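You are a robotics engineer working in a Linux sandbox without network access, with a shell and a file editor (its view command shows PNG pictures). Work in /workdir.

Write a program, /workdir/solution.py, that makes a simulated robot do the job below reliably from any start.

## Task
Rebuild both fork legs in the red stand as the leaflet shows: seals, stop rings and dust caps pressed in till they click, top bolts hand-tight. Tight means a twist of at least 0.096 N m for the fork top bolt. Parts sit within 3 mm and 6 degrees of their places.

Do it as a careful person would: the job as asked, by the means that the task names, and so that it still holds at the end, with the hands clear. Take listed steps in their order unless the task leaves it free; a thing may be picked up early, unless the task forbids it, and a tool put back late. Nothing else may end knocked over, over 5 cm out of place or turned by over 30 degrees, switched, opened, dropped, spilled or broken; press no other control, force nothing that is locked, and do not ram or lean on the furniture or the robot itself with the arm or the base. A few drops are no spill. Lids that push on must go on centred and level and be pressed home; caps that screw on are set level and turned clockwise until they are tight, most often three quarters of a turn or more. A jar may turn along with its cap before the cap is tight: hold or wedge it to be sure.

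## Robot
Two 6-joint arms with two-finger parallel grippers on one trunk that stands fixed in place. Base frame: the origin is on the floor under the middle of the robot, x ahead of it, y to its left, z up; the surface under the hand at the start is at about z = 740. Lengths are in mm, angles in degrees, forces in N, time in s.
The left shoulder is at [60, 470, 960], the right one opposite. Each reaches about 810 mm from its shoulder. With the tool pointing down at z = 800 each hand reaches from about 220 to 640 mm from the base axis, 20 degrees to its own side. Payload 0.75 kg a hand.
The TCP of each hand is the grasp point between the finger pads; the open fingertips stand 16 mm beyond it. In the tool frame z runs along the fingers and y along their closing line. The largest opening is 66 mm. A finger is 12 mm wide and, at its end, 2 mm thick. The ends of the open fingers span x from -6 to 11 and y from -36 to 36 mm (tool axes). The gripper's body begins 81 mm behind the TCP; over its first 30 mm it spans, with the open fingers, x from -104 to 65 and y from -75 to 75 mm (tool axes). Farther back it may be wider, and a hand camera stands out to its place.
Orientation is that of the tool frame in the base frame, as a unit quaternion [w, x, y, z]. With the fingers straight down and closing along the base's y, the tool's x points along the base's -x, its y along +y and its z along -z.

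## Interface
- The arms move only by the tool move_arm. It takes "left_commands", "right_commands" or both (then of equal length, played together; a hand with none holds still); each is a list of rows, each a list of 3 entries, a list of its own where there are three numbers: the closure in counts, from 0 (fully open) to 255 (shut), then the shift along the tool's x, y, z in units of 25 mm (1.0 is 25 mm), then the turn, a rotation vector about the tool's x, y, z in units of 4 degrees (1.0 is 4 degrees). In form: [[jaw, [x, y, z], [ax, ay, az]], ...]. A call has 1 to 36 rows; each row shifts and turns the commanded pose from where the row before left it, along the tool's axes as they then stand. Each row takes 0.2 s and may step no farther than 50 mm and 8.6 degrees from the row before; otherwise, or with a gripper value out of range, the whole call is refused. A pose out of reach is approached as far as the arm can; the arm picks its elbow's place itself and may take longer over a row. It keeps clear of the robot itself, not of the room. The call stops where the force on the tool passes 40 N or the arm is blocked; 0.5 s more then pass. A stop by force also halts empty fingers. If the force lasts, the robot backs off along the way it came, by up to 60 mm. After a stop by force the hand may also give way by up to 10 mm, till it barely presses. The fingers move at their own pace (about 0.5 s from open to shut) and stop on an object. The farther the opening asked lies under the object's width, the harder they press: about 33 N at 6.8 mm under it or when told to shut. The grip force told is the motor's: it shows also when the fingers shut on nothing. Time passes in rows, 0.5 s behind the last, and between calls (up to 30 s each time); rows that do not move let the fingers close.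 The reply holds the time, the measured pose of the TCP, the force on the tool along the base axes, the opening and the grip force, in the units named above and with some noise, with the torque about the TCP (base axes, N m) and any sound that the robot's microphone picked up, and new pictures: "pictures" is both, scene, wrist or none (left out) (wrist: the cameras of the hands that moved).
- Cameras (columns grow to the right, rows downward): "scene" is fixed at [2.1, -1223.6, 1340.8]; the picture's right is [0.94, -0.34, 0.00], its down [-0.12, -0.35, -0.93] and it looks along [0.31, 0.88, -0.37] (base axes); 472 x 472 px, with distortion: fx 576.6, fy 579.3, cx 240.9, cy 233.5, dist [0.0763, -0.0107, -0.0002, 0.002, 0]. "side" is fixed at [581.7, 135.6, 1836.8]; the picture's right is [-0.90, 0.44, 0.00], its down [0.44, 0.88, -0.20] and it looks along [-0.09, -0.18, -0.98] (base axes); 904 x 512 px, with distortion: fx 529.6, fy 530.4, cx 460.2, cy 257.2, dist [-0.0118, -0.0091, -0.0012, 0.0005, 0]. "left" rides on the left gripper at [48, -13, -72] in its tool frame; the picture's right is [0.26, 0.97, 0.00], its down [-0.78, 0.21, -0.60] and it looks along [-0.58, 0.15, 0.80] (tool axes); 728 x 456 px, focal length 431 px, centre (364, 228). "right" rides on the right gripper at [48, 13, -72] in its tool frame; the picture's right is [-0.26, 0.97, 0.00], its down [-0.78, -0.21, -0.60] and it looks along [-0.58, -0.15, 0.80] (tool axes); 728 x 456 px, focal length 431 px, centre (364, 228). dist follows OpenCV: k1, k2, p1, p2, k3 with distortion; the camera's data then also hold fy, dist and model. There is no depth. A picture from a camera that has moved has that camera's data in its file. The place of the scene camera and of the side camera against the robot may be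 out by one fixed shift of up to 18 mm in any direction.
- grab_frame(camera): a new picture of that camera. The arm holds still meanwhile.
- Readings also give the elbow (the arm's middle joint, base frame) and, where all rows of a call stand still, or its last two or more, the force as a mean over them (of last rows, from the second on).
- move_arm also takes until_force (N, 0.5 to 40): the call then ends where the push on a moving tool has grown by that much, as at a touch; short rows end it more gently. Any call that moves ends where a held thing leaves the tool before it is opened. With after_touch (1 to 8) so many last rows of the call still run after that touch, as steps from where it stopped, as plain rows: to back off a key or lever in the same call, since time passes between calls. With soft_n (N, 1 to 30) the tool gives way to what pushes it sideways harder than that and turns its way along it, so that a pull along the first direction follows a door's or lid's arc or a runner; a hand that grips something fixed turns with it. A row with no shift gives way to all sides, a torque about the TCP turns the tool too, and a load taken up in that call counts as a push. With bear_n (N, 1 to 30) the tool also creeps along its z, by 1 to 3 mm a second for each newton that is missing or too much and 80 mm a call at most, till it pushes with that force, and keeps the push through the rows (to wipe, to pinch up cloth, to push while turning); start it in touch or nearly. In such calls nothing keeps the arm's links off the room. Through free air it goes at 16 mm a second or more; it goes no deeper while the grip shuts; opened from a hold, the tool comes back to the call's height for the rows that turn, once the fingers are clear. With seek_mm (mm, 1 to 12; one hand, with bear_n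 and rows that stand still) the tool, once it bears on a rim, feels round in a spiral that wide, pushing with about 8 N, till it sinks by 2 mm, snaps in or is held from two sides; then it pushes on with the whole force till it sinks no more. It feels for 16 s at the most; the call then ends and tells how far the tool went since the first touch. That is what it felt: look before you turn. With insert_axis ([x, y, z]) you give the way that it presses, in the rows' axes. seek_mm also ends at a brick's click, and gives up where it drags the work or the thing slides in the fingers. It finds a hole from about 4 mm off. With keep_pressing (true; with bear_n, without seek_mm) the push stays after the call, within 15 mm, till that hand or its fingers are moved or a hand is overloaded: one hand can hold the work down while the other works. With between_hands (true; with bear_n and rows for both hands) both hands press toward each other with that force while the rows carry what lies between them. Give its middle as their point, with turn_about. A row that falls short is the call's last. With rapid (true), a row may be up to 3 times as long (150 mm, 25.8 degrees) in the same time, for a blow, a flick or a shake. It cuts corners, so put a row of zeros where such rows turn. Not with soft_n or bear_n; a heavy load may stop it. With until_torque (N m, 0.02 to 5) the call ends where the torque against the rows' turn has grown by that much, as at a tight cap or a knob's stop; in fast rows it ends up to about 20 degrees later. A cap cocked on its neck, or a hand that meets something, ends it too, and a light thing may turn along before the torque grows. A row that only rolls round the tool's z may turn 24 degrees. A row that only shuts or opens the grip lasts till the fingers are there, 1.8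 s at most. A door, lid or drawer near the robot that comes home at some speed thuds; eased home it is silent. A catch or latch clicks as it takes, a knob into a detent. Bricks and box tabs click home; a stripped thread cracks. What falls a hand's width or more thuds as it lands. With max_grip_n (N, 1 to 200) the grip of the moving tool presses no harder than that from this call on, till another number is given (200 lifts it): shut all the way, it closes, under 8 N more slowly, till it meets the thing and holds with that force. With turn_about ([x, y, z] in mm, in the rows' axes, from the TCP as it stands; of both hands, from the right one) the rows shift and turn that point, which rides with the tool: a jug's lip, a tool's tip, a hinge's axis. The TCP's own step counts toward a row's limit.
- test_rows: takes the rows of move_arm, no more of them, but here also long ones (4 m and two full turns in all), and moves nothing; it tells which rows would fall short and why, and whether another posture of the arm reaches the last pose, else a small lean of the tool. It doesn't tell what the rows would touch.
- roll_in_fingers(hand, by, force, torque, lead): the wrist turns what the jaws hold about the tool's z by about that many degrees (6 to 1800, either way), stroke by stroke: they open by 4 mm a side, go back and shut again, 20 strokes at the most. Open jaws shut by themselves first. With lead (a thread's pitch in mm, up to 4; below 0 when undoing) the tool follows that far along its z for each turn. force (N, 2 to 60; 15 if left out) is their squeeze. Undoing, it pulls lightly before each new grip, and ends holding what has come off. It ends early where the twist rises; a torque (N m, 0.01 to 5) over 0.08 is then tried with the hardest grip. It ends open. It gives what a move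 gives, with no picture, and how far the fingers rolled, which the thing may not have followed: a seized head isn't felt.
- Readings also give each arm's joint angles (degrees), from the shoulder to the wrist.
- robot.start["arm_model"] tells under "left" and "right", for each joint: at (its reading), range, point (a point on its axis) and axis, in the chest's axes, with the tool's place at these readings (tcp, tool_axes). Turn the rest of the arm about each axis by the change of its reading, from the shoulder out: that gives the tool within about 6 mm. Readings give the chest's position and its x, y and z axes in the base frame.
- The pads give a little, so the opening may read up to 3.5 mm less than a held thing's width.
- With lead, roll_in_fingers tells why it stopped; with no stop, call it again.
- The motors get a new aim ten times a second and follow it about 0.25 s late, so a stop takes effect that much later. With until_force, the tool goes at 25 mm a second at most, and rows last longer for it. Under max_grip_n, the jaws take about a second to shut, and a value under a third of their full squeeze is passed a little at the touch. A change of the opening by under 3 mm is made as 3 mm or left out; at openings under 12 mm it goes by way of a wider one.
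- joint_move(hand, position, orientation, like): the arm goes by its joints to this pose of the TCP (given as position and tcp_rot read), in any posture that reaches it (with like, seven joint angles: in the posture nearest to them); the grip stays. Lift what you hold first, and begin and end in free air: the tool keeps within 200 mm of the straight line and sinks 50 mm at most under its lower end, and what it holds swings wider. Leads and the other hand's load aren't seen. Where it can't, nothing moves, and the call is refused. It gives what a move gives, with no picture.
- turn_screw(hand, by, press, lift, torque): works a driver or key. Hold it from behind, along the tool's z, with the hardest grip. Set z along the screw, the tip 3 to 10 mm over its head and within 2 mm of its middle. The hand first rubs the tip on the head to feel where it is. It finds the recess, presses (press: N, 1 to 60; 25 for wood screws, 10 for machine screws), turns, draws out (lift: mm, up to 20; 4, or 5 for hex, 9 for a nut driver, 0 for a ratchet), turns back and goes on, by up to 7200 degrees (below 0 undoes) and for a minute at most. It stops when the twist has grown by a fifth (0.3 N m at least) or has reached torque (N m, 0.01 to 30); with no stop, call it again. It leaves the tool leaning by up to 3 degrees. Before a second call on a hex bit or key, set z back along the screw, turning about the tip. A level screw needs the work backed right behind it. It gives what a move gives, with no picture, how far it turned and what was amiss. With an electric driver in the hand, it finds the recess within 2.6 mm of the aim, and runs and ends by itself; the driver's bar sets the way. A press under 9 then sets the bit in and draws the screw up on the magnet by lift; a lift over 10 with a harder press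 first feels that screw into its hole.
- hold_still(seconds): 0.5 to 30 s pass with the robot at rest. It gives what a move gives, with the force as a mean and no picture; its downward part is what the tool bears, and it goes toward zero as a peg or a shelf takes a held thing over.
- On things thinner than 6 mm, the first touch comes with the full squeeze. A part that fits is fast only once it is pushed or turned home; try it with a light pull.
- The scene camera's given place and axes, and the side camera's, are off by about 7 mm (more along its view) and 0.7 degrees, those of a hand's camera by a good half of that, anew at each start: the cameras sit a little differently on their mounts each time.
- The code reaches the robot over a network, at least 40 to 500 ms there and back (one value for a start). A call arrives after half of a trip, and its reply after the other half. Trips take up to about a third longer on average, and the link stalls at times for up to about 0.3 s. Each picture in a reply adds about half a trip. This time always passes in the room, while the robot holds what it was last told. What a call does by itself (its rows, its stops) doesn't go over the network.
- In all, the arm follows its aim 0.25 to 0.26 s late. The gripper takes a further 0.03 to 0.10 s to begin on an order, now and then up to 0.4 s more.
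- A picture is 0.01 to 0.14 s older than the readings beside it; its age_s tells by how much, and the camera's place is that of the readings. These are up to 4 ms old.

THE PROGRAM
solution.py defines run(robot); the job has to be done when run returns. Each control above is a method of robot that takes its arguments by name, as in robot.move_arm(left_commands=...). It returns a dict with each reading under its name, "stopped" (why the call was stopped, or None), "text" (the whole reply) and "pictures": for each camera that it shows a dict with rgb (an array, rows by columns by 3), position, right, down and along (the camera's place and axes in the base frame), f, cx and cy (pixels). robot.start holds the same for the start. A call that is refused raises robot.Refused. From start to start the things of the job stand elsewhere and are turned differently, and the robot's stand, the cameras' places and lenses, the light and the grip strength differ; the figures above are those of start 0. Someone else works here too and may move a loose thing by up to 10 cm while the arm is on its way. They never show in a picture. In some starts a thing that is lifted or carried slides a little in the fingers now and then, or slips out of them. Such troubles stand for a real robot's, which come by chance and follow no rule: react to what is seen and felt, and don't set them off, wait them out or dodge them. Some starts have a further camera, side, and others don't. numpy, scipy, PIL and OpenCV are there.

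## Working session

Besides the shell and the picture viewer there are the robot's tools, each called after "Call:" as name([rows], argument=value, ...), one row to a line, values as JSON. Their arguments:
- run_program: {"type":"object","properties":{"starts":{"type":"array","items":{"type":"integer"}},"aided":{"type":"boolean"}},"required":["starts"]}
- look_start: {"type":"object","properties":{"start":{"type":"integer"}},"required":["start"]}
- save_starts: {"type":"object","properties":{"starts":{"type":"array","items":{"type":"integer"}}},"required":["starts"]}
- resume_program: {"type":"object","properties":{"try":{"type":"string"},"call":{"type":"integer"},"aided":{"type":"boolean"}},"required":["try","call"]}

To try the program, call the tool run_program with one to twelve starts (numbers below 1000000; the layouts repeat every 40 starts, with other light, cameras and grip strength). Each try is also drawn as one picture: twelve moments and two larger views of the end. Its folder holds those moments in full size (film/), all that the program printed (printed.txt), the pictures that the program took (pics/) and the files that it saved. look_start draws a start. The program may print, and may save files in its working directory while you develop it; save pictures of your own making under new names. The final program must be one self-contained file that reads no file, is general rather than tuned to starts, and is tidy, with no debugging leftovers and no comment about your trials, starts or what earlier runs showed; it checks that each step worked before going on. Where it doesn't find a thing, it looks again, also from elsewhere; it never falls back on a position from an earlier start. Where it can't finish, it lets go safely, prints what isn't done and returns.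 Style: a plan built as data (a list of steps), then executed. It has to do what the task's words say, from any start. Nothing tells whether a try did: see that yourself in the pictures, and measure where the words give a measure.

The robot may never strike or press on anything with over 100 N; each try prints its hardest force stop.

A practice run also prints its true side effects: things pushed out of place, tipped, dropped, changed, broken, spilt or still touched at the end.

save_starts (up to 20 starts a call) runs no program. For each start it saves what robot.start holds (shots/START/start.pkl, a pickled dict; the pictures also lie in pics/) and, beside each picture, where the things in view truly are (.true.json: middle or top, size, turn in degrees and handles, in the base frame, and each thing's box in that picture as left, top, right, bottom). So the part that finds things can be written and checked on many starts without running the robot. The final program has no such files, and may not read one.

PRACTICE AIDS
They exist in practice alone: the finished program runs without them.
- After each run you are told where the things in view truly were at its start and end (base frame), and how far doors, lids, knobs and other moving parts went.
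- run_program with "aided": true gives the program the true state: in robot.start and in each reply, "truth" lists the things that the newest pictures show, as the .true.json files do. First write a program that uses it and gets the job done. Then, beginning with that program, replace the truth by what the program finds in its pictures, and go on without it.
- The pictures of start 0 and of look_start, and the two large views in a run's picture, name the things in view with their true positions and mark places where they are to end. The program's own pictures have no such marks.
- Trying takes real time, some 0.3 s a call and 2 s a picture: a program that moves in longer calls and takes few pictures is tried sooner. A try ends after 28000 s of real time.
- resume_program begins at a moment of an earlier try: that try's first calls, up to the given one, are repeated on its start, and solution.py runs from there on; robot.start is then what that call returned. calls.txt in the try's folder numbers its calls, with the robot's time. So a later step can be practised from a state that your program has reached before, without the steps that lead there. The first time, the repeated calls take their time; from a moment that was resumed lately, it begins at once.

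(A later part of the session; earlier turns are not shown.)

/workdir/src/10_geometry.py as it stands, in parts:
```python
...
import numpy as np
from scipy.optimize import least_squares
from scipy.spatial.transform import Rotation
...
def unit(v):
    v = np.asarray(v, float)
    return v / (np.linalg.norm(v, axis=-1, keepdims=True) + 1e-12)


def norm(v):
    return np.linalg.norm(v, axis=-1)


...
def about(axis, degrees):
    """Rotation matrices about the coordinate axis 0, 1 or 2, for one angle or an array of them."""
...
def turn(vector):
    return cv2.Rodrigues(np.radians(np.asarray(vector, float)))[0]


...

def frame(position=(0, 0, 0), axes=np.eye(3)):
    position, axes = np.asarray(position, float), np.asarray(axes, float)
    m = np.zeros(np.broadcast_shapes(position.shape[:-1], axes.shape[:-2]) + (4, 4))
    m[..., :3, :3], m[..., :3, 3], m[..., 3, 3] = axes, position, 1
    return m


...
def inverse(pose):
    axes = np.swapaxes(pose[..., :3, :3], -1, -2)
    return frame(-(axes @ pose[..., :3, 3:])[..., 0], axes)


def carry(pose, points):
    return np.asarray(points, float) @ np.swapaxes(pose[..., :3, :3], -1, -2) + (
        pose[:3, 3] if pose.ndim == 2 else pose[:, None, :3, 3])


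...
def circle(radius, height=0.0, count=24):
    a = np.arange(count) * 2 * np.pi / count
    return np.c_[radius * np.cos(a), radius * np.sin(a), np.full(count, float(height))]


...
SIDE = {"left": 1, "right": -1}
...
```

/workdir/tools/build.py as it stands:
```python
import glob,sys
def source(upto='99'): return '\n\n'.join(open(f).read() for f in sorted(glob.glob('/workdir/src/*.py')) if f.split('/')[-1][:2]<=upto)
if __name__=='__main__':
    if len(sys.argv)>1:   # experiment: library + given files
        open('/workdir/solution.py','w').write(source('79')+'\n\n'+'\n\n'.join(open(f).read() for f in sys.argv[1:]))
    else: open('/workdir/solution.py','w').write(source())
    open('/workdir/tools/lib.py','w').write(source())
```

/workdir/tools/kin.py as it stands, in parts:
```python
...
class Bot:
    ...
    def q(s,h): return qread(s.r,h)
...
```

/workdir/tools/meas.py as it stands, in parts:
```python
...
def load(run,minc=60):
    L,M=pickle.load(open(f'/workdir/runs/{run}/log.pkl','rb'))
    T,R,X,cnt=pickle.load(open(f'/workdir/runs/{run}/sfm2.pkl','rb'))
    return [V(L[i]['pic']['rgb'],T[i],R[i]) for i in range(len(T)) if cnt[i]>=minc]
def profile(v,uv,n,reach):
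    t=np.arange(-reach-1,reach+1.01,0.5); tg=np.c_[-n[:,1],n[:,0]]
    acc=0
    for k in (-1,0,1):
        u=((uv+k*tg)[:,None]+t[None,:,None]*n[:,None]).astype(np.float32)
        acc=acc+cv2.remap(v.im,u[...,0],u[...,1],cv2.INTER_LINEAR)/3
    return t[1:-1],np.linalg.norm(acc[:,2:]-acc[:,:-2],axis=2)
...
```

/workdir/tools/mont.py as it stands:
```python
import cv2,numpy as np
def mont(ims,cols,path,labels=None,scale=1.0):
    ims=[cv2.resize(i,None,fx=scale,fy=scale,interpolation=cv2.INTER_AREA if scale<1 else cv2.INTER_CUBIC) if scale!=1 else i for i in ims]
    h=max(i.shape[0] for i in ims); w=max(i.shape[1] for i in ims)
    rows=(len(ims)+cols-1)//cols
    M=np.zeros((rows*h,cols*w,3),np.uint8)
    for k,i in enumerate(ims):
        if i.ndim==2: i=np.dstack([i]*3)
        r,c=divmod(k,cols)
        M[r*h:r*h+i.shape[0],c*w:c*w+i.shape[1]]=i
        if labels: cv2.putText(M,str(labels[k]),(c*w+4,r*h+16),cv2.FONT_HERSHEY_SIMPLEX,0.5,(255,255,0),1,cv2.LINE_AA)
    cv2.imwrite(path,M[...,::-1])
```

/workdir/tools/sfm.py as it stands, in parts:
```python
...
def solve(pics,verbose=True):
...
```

View /workdir/view/a.png

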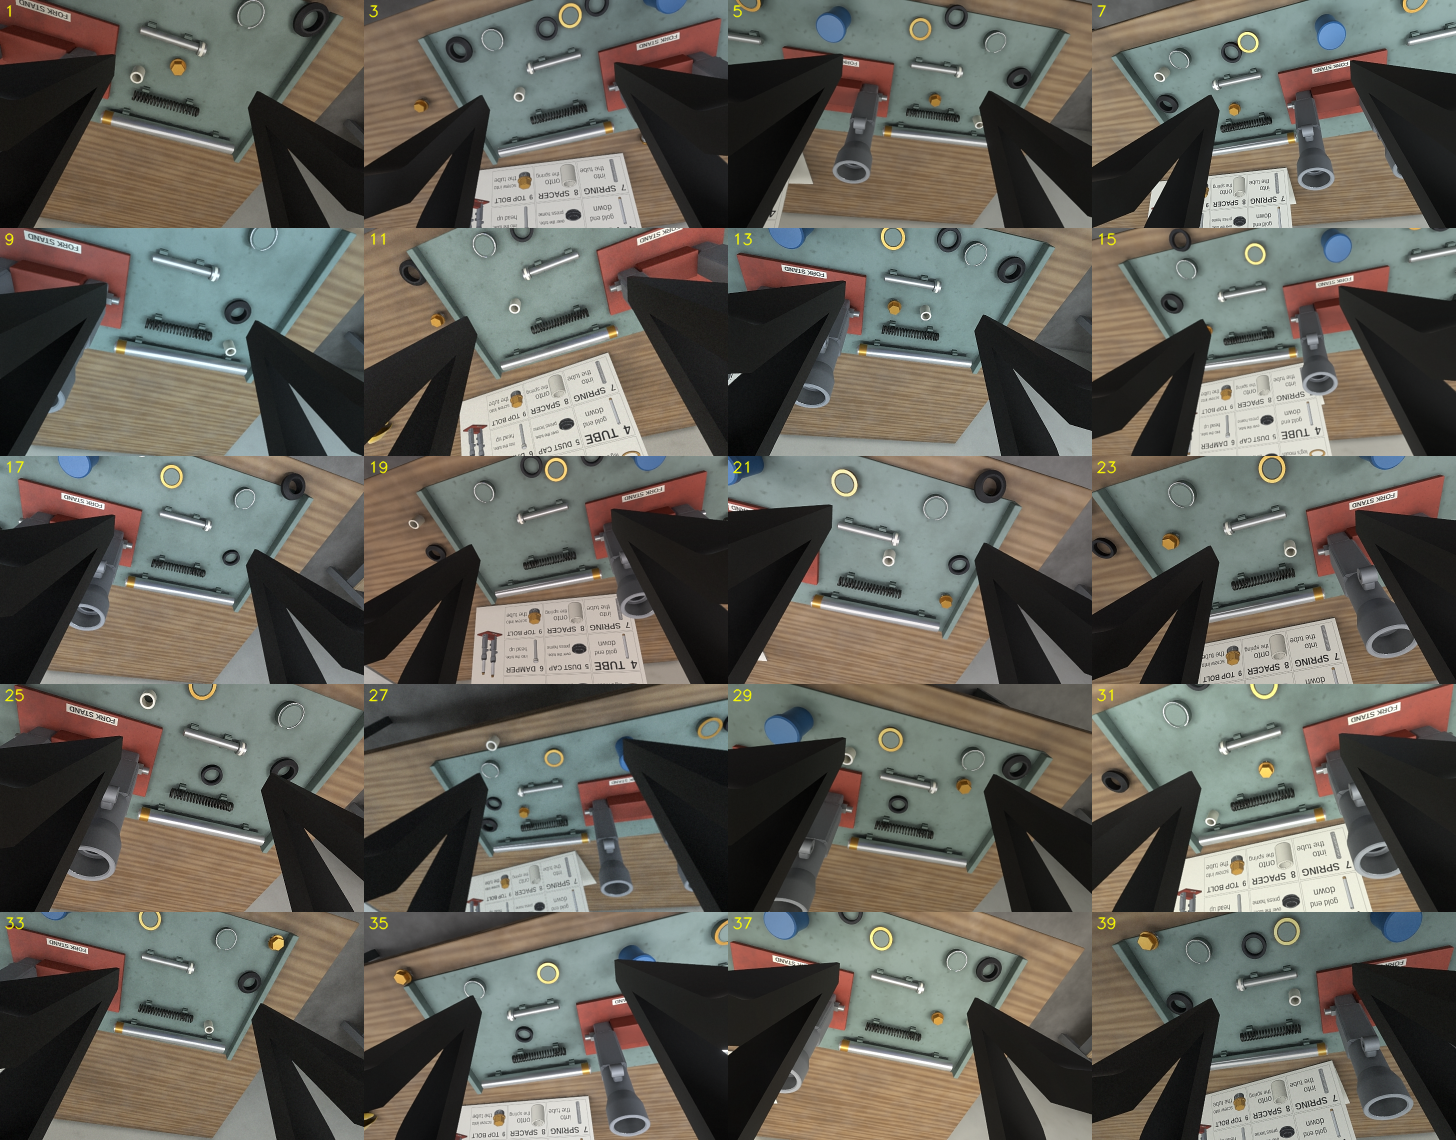

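```bash
cd /workdir && cat > src/40_vision.py <<'E'
# ---------------------------------------------------------------------------------------------------- pictures

NOMINAL_MOUNT = {
    hand: frame([48.3, -12.7 * s, -72.6], Rotation.from_matrix(
        [[0.256 * s, -0.7757, -0.5768], [0.9667, 0.2054 * s, 0.1529 * s], [0, -0.5967, 0.8024]]).as_matrix())
    for hand, s in SIDE.items()}
FINGER_HULL = ConvexHull(
    [[-1.3, -0.1, 15.8], [8.5, -0.1, 15.8], [8.5, 2.2, 15.8], [-1.3, 2.2, 15.8], [-17.8, 4.5, -30], [15.7, 3.5, -20],
     [15.7, 17.7, -20], [-15, 21, -30]] + [[x, y, z] for x, z in ((-27, -52), (24, -42), (28, -52)) for y in (4, 27)]
).equations
HAND_HULL = ConvexHull([[x, y, z] for x, w, z in ((-30, 75, -60), (30, 75, -60), (-115, 22, -95), (65, 30, -72),
                                                 (-115, 22, -120), (65, 30, -120), (-35, 35, -230), (35, 35, -230))
                        for y in (-w, w)]).equations


def crosses(hull, eye, points, margin):
    """Whether the line from the eye to each point passes through a convex body, grown by a margin."""
    start = hull[:, :3] @ eye + hull[:, 3] - margin
    rate = (points - eye) @ hull[:, :3].T
    with np.errstate(divide="ignore", invalid="ignore"):
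        t = -start / rate
    return np.where(rate < 0, t, 0).max(1, initial=0) < np.where(rate >= 0, t, 1).min(1, initial=1)


def told_camera(picture):
    axes = np.c_[picture["right"], picture["down"], picture["along"]]
    return frame(picture["position"], Rotation.from_matrix(axes).as_matrix())


class View:
    """One picture of a hand camera, with the posture of both arms at that moment."""

    def __init__(self, arm, picture):
        self.arm, self.q, self.gap = arm, arm.q.copy(), arm.gap
        self.other_q, self.other_gap = arm.other.q.copy(), arm.other.gap
        self.rgb, self.focal = picture["rgb"], picture["f"]
        self.middle = np.array([picture["cx"], picture["cy"]], float) - 0.5
        self.image = cv2.GaussianBlur(np.sqrt(self.rgb.astype(np.float32)), (0, 0), 0.7)
        self.camera = arm.pose @ arm.mount

    @property
    def tool(self):
        return self.camera @ inverse(self.arm.mount)

    def pixels(self, seen):
        """Pixels of points that are given in the camera's frame."""
        return self.middle + self.focal * seen[..., :2] / np.maximum(seen[..., 2:], 1.0)

    def project(self, points):
        return self.pixels(carry(inverse(self.camera), points))

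    def rays(self, pixels):
        flat = (np.atleast_2d(pixels) - self.middle) / self.focal
        return unit(np.c_[flat, np.ones(len(flat))] @ self.camera[:3, :3].T)

    def in_frame(self, points, border=5):
        seen = carry(inverse(self.camera), points)
        uv = self.pixels(seen)
        return (seen[:, 2] > 12) & np.all(uv > border, 1) & np.all(uv < np.array(self.rgb.shape[1::-1]) - border, 1)

    def shows(self, points, bodies=(), margin=0.8):
        """Which points are in the picture and hidden neither by a hand nor by one of the bodies (shape, pose)."""
        clear, eye = self.in_frame(points), self.camera[:3, 3]
        for tool, gap, own in ((self.tool, self.gap, True), (self.arm.other.pose_at(self.other_q), self.other_gap, False)):
            local, origin = carry(inverse(tool), points[clear]), carry(inverse(tool), eye)
            hidden = np.zeros(len(local), bool) if own else crosses(HAND_HULL, origin, local, 3)
            for mirror in ([1, 1, 1], [1, -1, 1]):
                hidden |= crosses(FINGER_HULL, origin * mirror - Y * gap / 2, local * mirror - Y * gap / 2, margin)
            clear[clear] = ~hidden
        for shape, pose in bodies:
            clear[clear] = ~shape.hides(carry(inverse(pose), eye), carry(inverse(pose), points[clear]))
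        return clear


def sample(image, pixels):
    flat = np.asarray(pixels, np.float32).reshape(-1, 2)
    rows = max(1, -(-len(flat) // 4096))
    padded = np.resize(flat, (rows * 4096, 2)).reshape(rows, 4096, 2) if rows > 1 else flat[None]
    values = cv2.remap(image, padded, None, cv2.INTER_LINEAR, borderMode=cv2.BORDER_REPLICATE)
    return values.reshape((-1,) + image.shape[2:])[:len(flat)].reshape(np.shape(pixels)[:-1] + image.shape[2:])


# ---------------------------------------------------------------------------------------------------- fitting edges

EDGE_STEP = 0.5
FAINT_EDGE = 0.3


class Edges:
    """Edge points of a model in one view. place(x) gives the model's frame in the camera's for parameters x."""

    def __init__(self, view, points, tangents, place):
        self.view, self.points, self.tangents, self.place = view, points, tangents, place

    def measure(self, x, reach):
        """Normal shift of each point per parameter, and the edge strength along its normal."""
        view, pose = self.view, self.place(x)
        uv = view.pixels(carry(pose, self.points))
        along = unit(view.pixels(carry(pose, self.points + 0.01 * self.tangents)) - uv)
        normal = along[:, ::-1] * [1, -1]
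        nudged = np.array([self.place(x + 0.01 * e) for e in np.eye(len(x))])
        rates = 100 * ((view.pixels(carry(nudged, self.points)) - uv) * normal).sum(-1).T
        offsets = np.arange(-reach - 1, reach + 1.1, EDGE_STEP)
        line = uv[:, None] + offsets[:, None] * normal[:, None]
        colours = sum(sample(view.image, line + k * along[:, None]) for k in (-1.2, 0, 1.2)) / 3
        return rates, norm(colours[:, 4:] - colours[:, :-4])


def edge_peaks(strength):
    """Where along each normal the strength has a peak, in steps, and how trustworthy that peak is."""
    before, here, after = np.roll(strength, 1, 1), strength, np.roll(strength, -1, 1)
    peak = (here >= before) & (here > after) & (here > FAINT_EDGE)
    peak[:, [0, -1]] = False
    place = np.arange(strength.shape[1]) + 0.5 * (before - after) / np.minimum(before - 2 * here + after, -1e-6)
    return place, peak * here / (here + 1.0)


def search_edges(rates, trust, centre, spread, random):
    """The change of the parameters that lays most model points on edges, by a narrowing random search."""
    picked = np.linspace(0, len(rates) - 1, min(len(rates), 300)).astype(int)
    rates, trust, middle = rates[picked].astype(np.float32), trust[picked].astype(np.float32), trust.shape[1] // 2
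    rows = np.arange(len(rates)) * trust.shape[1]
    stiffness = (rates * spread).T @ (rates * spread) / len(rates)
    trials = np.vstack([np.zeros(len(spread)), centre + spread * random.normal(size=(3000, len(spread)))])
    width = np.sqrt(np.trace(stiffness))
    for keep in (60, 30, 12, 4, 1):
        width = max(width / 2.2, 0.8)
        steps = np.arange(-int(3 * width / EDGE_STEP), int(3 * width / EDGE_STEP) + 1)
        table = np.max([np.roll(trust, k, 1) * np.exp(-0.5 * (k * EDGE_STEP / width) ** 2) for k in steps], 0)
        table[:, [0, -1]] = 0
        index = np.clip(np.rint(trials.astype(np.float32) @ rates.T / EDGE_STEP).astype(int) + middle, 0, 2 * middle)
        score = table.ravel()[index + rows].mean(1) - 0.004 * (((trials - centre) / spread) ** 2).sum(1)
        best = trials[np.argsort(-score)[:keep]]
        scatter = np.linalg.cholesky(np.linalg.inv(stiffness * 4 / width ** 2 + 4 * np.eye(len(spread))))
        trials = np.vstack([best, np.repeat(best, 1200 // keep, 0)
                            + spread * (random.normal(size=(1200 // keep * keep, len(spread))) @ scatter.T)])
    return best[0]


def fit_edges(model, spread, reaches=(12, 4, 2), start=None):
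    """Fits parameters (0 give or take spread) so that the edges of model(x) meet those in the pictures.

    Gives the parameters, the share of model points that met an edge, and their number.
    """
    spread, random = np.asarray(spread, float), np.random.default_rng(0)
    x = np.zeros(len(spread)) if start is None else np.array(start, float)
    for reach in reaches:
        measured = [edges.measure(x, reach) for edges in model(x) if len(edges.points)]
        if sum(len(rates) for rates, _ in measured) < 12:
            return x, 0.0, 0
        rates = np.vstack([m[0] for m in measured])
        place, trust = edge_peaks(np.vstack([m[1] for m in measured]))
        place = (place - place.shape[1] // 2) * EDGE_STEP
        change = search_edges(rates, trust, -x, spread, random) if reach > 4 else np.zeros(len(x))
        for window in (min(reach / 2, 1.8), 1.0, 0.7, 0.7):
            apart = place - (rates @ change)[:, None]
            weight = trust / (1 + (apart / window) ** 2) ** 2
            pick = (np.arange(len(rates)), weight.argmax(1))
            w = weight[pick] * min(1.0, 300 / len(rates)) ** 0.5 / 0.5
            change = np.linalg.solve((rates.T * w) @ rates + np.diag(spread ** -2.0),
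                                     rates.T @ (w * place[pick]) - x / spread ** 2)
        x = x + change
    met = (trust[pick] > 0) & (np.abs(apart[pick]) < 1.0)
    return x, met.mean(), int(met.sum())


def nudge(x):
    return frame(x[:3], turn(x[3:6]))


def fit_body(views, shape, pose, spread, pivot=None, others=(), reaches=(12, 4, 2)):
    """Refines a body's pose. It may shift and turn by about spread along the axes of the pivot frame."""
    pivot = frame(pose[:3, 3]) if pivot is None else pivot
    local = inverse(pivot) @ pose

    def model(x):
        body = pivot @ nudge(x) @ local
        for view in views:
            points, tangents = shape.edges(carry(inverse(body), view.camera[:3, 3]))
            clear = view.shows(carry(body, points), others)
            ahead = inverse(view.camera) @ pivot
            yield Edges(view, points[clear], tangents[clear], lambda y, ahead=ahead: ahead @ nudge(y) @ local)

    x, share, count = fit_edges(model, spread, reaches)
    return pivot @ nudge(x) @ local, share, count
E
cat > src/15_shapes.py <<'E'
# ---------------------------------------------------------------------------------------------------- turned shapes

def line_points(a, b, spacing):
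    a, b = np.asarray(a, float), np.asarray(b, float)
    count = max(2, int(norm(b - a) / spacing))
    return a + (b - a) * ((np.arange(count) + 0.5) / count)[:, None], np.tile(unit(b - a), (count, 1))


def joined(pieces):
    return np.vstack([p for p, _ in pieces]), np.vstack([t for _, t in pieces])


class Shape:
    """A body of revolution about z. Its profile lists (radius, height, whether that circle shows as an edge)."""
    CELL = 0.2

    def __init__(self, *profile):
        self.profile = np.array(profile, float)
        self.radius, self.bottom, self.top = self.profile[:, 0].max(), self.profile[:, 1].min(), self.profile[:, 1].max()
        self.length = self.top - self.bottom
        self.spacing = max(1.2, self.length / 60)
        corners = np.rint((self.profile[:, :2] - [0, self.bottom]) / self.CELL).astype(np.int32) + [0, 4]
        solid = np.zeros((corners[:, 1].max() + 5, corners[:, 0].max() + 5), np.uint8)
        self.solid = cv2.erode(cv2.fillPoly(solid, [corners], 1), np.ones((3, 3), np.uint8)) > 0

    def hides(self, eye, points):
        """Whether the body lies between the eye and each point, all in the body's frame."""
        way = eye - points
        square, mixed = (way[:, :2] ** 2).sum(1) + 1e-9, (way[:, :2] * points[:, :2]).sum(1)
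        root = np.sqrt(np.maximum(mixed ** 2 - square * ((points[:, :2] ** 2).sum(1) - self.radius ** 2), 0))
        ends = np.sort((np.array([self.bottom, self.top]) - points[:, 2:]) / (way[:, 2:] + 1e-9), 1)
        enter = np.maximum(np.maximum((-mixed - root) / square, ends[:, 0]), 0)
        leave = np.minimum(np.minimum((root - mixed) / square, ends[:, 1]), 1)
        hidden = leave > enter
        t = enter[hidden, None] + (leave - enter)[hidden, None] * np.linspace(0.01, 1, 28) ** 1.5
        p = points[hidden, None] + t[..., None] * way[hidden, None]
        rows = np.clip(np.rint((p[..., 2] - self.bottom) / self.CELL).astype(int) + 4, 0, len(self.solid) - 1)
        columns = np.minimum(np.rint(norm(p[..., :2]) / self.CELL).astype(int), self.solid.shape[1] - 1)
        hidden[hidden] = self.solid[rows, columns].any(1)
        return hidden

    def edges(self, eye):
        """Points and tangents of the circles and outlines that the body itself does not hide from the eye."""
        pieces = []
        for (r, z, shown), (next_r, next_z, _) in zip(self.profile, np.roll(self.profile, -1, 0)):
            if shown:
                points = circle(r, z, 64)
                pieces.append((points, np.cross(Z, points) / r))
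            if next_z - z > 1.6 and r > 0:
                cosine = (r + (next_r - r) / (next_z - z) * (eye[2] - z)) / (norm(eye[:2]) + 1e-9)
                for side in (-1, 1) if abs(cosine) < 0.97 else ():
                    out = about(2, side * np.degrees(np.arccos(cosine))) @ unit(eye * [1, 1, 0])
                    pieces.append(line_points(r * out + Z * z, next_r * out + Z * next_z, self.spacing))
        points, tangents = joined(pieces)
        clear = ~self.hides(eye, points)
        return points[clear], tangents[clear]


SHAPES = {
    "leg": Shape((13.1, 900, 0), (19, 900, 0), (19, 915, 0), (24, 930, 1), (24, 958.5, 1), (23, 959.5, 0),
                 (20.3, 959.5, 1), (19, 958, 0), (19, 939, 0), (13.1, 939, 0)),
    "driver": Shape((0, -30, 0), (17.7, -30, 1), (17.7, 18, 0), (21, 18, 1), (21, 28.5, 1), (19.5, 30, 1), (0, 30, 0)),
    "washer": Shape((13.8, -0.8, 0), (18.1, -0.8, 0), (18.1, 0.8, 1), (13.8, 0.8, 1)),
    "seal": Shape((13.2, -5, 1), (18.5, -5, 1), (18.5, 5, 1), (13.2, 5, 1)),
    "ring": Shape((16.6, -0.7, 0), (18.4, -0.7, 0), (18.4, 0.3, 1), (16.6, 0.3, 1)),
    "tube": Shape((11, -130, 0), (12, -130, 1), (12.8, -127, 1), (12.8, -112, 1), (12.5, -112, 0), (12.5, 130, 1),
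                  (11, 130, 1)),
    "cap": Shape((13.2, -8.5, 1), (18.5, -8.5, 1), (18.5, -3.5, 0), (22.5, -3.5, 1), (22.5, 1, 1), (16.5, 8.5, 1),
                 (13.2, 8.5, 1)),
    "damper": Shape((0, -50, 0), (6.5, -50, 1), (6.5, 38, 0), (10.5, 38, 1), (10.5, 41.5, 1), (10.5, 46.5, 1),
                    (10.5, 50, 1), (0, 50, 0)),
    "spring": Shape((7, -60, 0), (9.5, -60, 1), (9.5, 60, 1), (7, 60, 1)),
    "spacer": Shape((7.3, -13, 1), (10, -13, 1), (10, 13, 1), (7.3, 13, 1)),
    "bolt": Shape((0, -12.5, 0), (10.5, -12.5, 1), (10.5, -1, 0), (13, -1, 1), (13, 2, 1), (9.5, 2, 0), (9.5, 12.5, 0),
                  (0, 12.5, 0)),
}
E
sed -i 's/^from scipy.optimize import least_squares$/from scipy.spatial import ConvexHull/' src/10_geometry.py
cat > tools/dev.py <<'E'
import sys,pickle,time
sys.path.insert(0,'/workdir/tools')
import build
exec(build.source(),globals())
from mont import mont
from scipy.optimize import least_squares
np.set_printoptions(precision=2,suppress=True,linewidth=170)
class FakeArm:
    def __init__(s,mount): s.mount=mount; s.other=s
    def pose_at(s,q): return q
def fake(rgb,cam,mount,gap,other=None,ogap=66):
    v=View.__new__(View); v.arm=FakeArm(mount); v.gap=gap; v.other_q=frame([0,0,3000]) if other is None else other; v.other_gap=ogap; v.rgb=rgb; v.focal=430.6
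    v.middle=np.array([363.5,227.5]); v.image=cv2.GaussianBlur(np.sqrt(rgb.astype(np.float32)),(0,0),0.7); v.camera=cam; return v
def shots(run):
    S=pickle.load(open(f'/workdir/runs/{run}/shots.pkl','rb')); V=[]
    for s in S:
        v=fake(s['rgb'],s['cam'],s['mount'],s['gap'],s.get('tool2'),s.get('gap2',66)); v.s=s; V.append(v)
    return V
def draw(v,bodies,scale=3,pad=25,extra=None,gamma=.75,size=None,others=()):
    P=[]
    for shape,pose in bodies:
        p,t=shape.edges(carry(inverse(pose),v.camera[:3,3])); p=carry(pose,p); P.append(p[v.shows(p,others)])
    if extra is not None: P.append(extra)
    uv=v.project(np.vstack(P))
    if not len(uv): return np.zeros((10,10,3),np.uint8)
    lo=np.maximum(uv.min(0)-pad,0).astype(int); hi=np.minimum(uv.max(0)+pad,[728,456]).astype(int)
    if size: scale=size/max(hi-lo)
    im=cv2.resize((255*(v.rgb[lo[1]:hi[1],lo[0]:hi[0]]/255.)**gamma).astype(np.uint8),None,fx=scale,fy=scale,interpolation=cv2.INTER_CUBIC)
    for u in (uv-lo+.5)*scale-.5: cv2.circle(im,tuple(np.rint(u*8).astype(int).tolist()),8,(255,0,255),-1,cv2.LINE_AA,3)
    return im
E
grep -n "def proj" -A4 tools/gauge.py tools/sfm.py | head; export OMP_NUM_THREADS=1; timeout 200 python3 - <<'E'
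import sys; sys.path.insert(0,'/workdir/tools')
from dev import *
V=shots('015_start0'); ims=[]
for k,i in (('bolt',4),('spacer',11),('damper',18),('spring',25)):
    vs=V[i:i+3]; t=time.time()
    p,sh,n=fit_body(vs,SHAPES[k],vs[1].s['part'],[2,2,2,2,2,.1],reaches=(20,8,3,2)); print(k,p[:3,3],p[:3,2],sh,n,time.time()-t)
    ims+=[draw(v,[(SHAPES[k],p)],size=500) for v in vs]
mont(ims,3,'view/a.png')
E
```

```text
tools/gauge.py:5:def proj(T,R,P):
tools/gauge.py-6-    c=(P-T)@R; return c[...,:2]/c[...,2:]*F+[CX,CY]
tools/gauge.py-7-def circ(c,r,n=60):
tools/gauge.py-8-    a=np.arange(n)*2*np.pi/n; return np.asarray(c)+r*np.c_[np.cos(a),np.sin(a),0*a]
tools/gauge.py-9-def tri(obs):
bolt [ 353.67   60.96 1038.84] [0.02 0.02 1.  ] 0.4676470588235294 159 0.3509237766265869
spacer [ 351.8    60.98 1036.1 ] [ 0.01 -0.01  1.  ] 0.5413333333333333 203 0.17759966850280762
damper [ 351.44   59.3  1035.65] [ 0.04 -0.01  1.  ] 0.31074380165289256 188 0.18952679634094238
spring [ 353.29   59.22 1039.25] [0.   0.01 1.  ] 0.47706422018348627 104 0.15999674797058105
```

View /workdir/view/a.png

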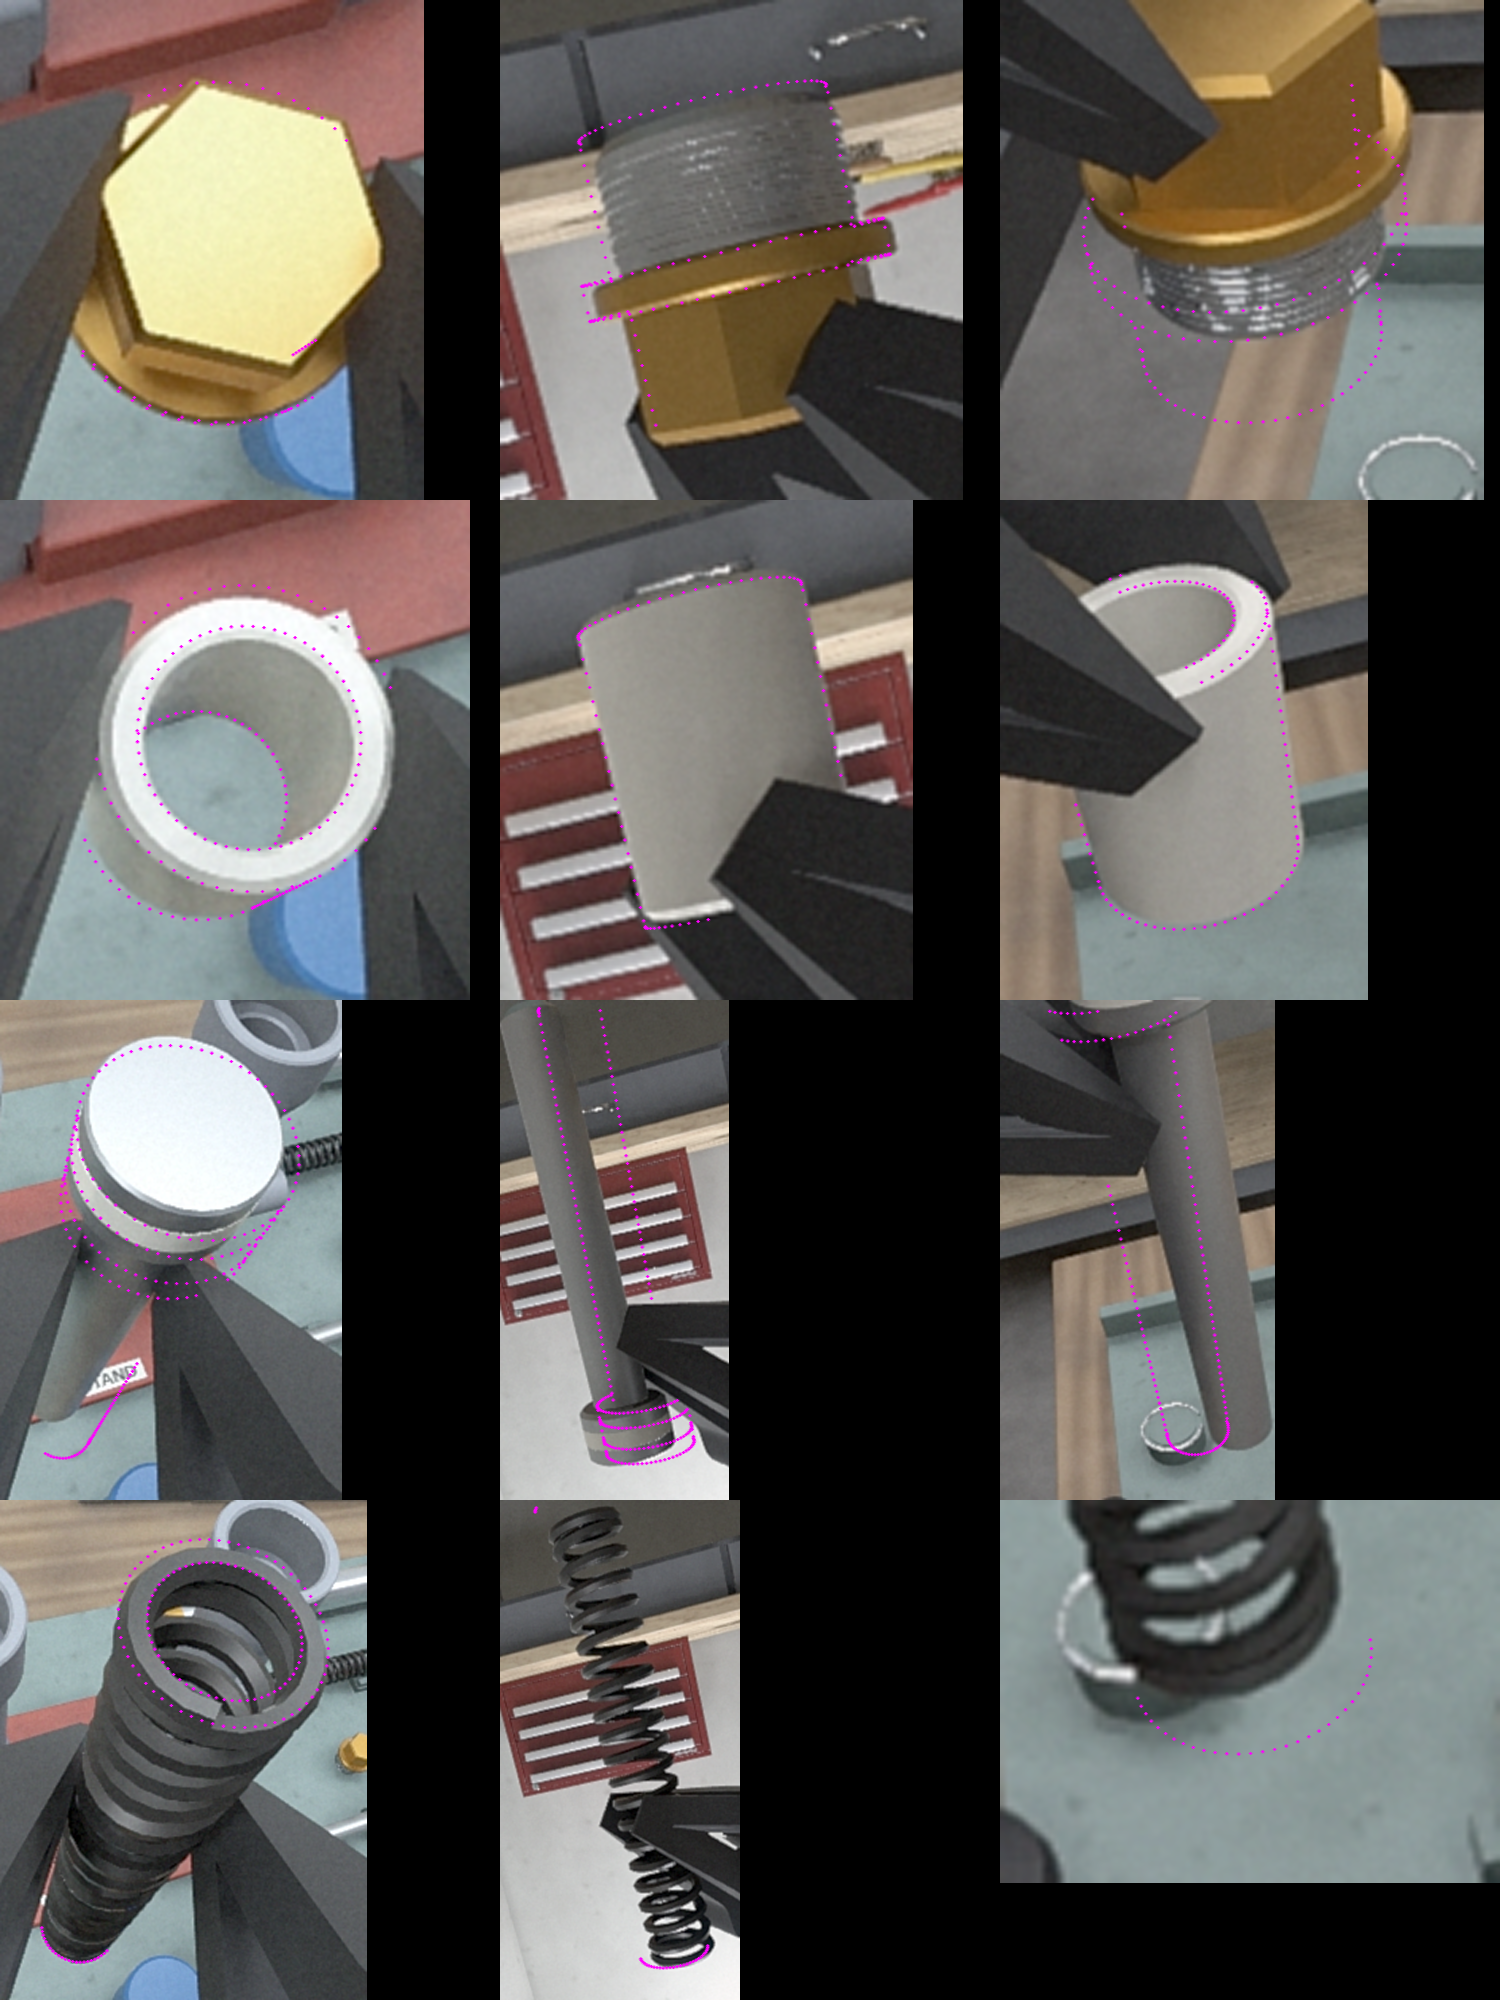

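```bash
cd /workdir && sed -i 's/np.ones((3, 3), np.uint8)) > 0/np.ones((5, 5), np.uint8)) > 0/' src/15_shapes.py; grep -n "CX" tools/sfm.py | head -2; export OMP_NUM_THREADS=1; timeout 200 python3 - <<'E'
import sys; sys.path.insert(0,'/workdir/tools')
from dev import *
V=shots('015_start0')
for k,i in (('bolt',4),('spacer',11),('damper',18),('spring',25)):
    print(k,V[i].s['tool'][:3,3],V[i+1].s['tool2'][:3,3],V[i+2].s['tool2'][:3,3],[[t['centre'] for t in v.s['truth'] if k in t['name'].split()[-2:] and t['centre'][2]>900] for v in V[i:i+3]] if isinstance(V[i].s['truth'],list) else [[t['centre'] for t in v.s['truth']['things'] if t['centre'][2]>900] for v in V[i:i+3]])
E
sed -n 13,20p runs/015_start0/log.txt | cut -c1-160
```

```text
6:F,CX,CY=430.6,364,228
16:def rays(c,uv): return np.c_[(uv-[CX,CY])/F,np.ones(len(uv))]@c[1].T
bolt [ 346.47   65.35 1052.35] [ 346.01   64.3  1054.43] [ 346.31   66.48 1061.34] [[[354.0, 61.0, 1036.0]], [[353.0, 61.0, 1039.0]], [[354.0, 63.0, 1045.0]]]
spacer [ 345.03   64.85 1049.  ] [ 344.82   64.39 1051.16] [ 344.72   64.11 1053.23] [[[352.0, 61.0, 1032.0]], [[352.0, 61.0, 1035.0]], [[352.0, 60.0, 1037.0]]]
damper [ 343.94   65.16 1057.84] [ 343.57   64.17 1060.44] [ 343.36   63.98 1062.45] [[[358.0, 58.0, 1031.0]], [[358.0, 57.0, 1034.0]], [[358.0, 57.0, 1036.0]]]
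spring [ 347.05   64.02 1062.33] [ 345.99   64.28 1062.22] [ 345.72   64.3  1063.35] [[[352.0, 61.0, 1042.0]], [[351.0, 61.0, 1042.0]], [[351.0, 61.0, 1043.0]]]
17 move_arm {'left_commands': 36} 44.4 [([348.3, 67.2, 1050.8], [3.8, -6.4, -2.2], [0.28, 0.23, 0.26], 18.4, 33.0)] None []
18 move_arm {'left_commands': 1} 45.5 [([348.3, 66.6, 1052.4], [4.8, -8.8, -1.6], [0.29, 0.23, 0.25], 18.4, 32.9)] None []
20 move_arm {'right_commands': 21} 52.0 [([366.1, 29.5, 1052.5], [-11.4, -9.7, -0.3], [-0.16, 0.07, 0.4], 66.0, 0.1)] None []
22 move_arm {'right_commands': 24} 59.0 [([353.2, 23.2, 1060.0], [1.8, 0.4, 4.4], [0.0, 0.07, 0.4], 66.0, 0.1)] None []
24 move_arm {'right_commands': 16} 63.9 [([300.0, -252.3, 1076.4], [9.5, 7.6, 3.7], [0.37, -0.22, 0.02], 66.0, 0.0)] None []
25 move_arm {'left_commands': 36} 72.2 [([447.6, 275.6, 822.7], [1.3, -1.1, 3.5], [0.22, -0.34, 0.09], 18.4, 32.5)] None []
26 move_arm {'left_commands': 1} 73.3 [([446.4, 275.6, 822.1], [-2.9, -0.5, 3.0], [0.13, -0.38, 0.19], 18.4, 33.2)] None []
27 move_arm {'left_commands': 7} 75.7 [([447.7, 276.1, 787.5], [-6.7, 1.5, 3.1], [0.0, 0.16, -0.15], 18.4, 32.8)] None []
```

```bash
cd /workdir && ls && wc -l src/*.py exp/*.py tools/*.py
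```

```text
exp
pics
runs
shots
solution.py
src
start0
tools
view
  165 src/10_geometry.py
   76 src/15_shapes.py
   58 src/20_world.py
  201 src/30_arm.py
  185 src/40_vision.py
   18 exp/e1.py
   19 exp/e2.py
   13 exp/e3.py
   14 exp/e4.py
   24 exp/e5.py
   19 exp/e6.py
  100 exp/h.py
   42 tools/armfit.py
    7 tools/build.py
   23 tools/defl.py
   25 tools/defl2.py
   32 tools/defl3.py
   30 tools/dev.py
   51 tools/gauge.py
   89 tools/kin.py
  428 tools/lib.py
   45 tools/meas.py
   12 tools/mont.py
   18 tools/ortho.py
   80 tools/sfm.py
    8 tools/show.py
   14 tools/truths.py
 1796 total
```

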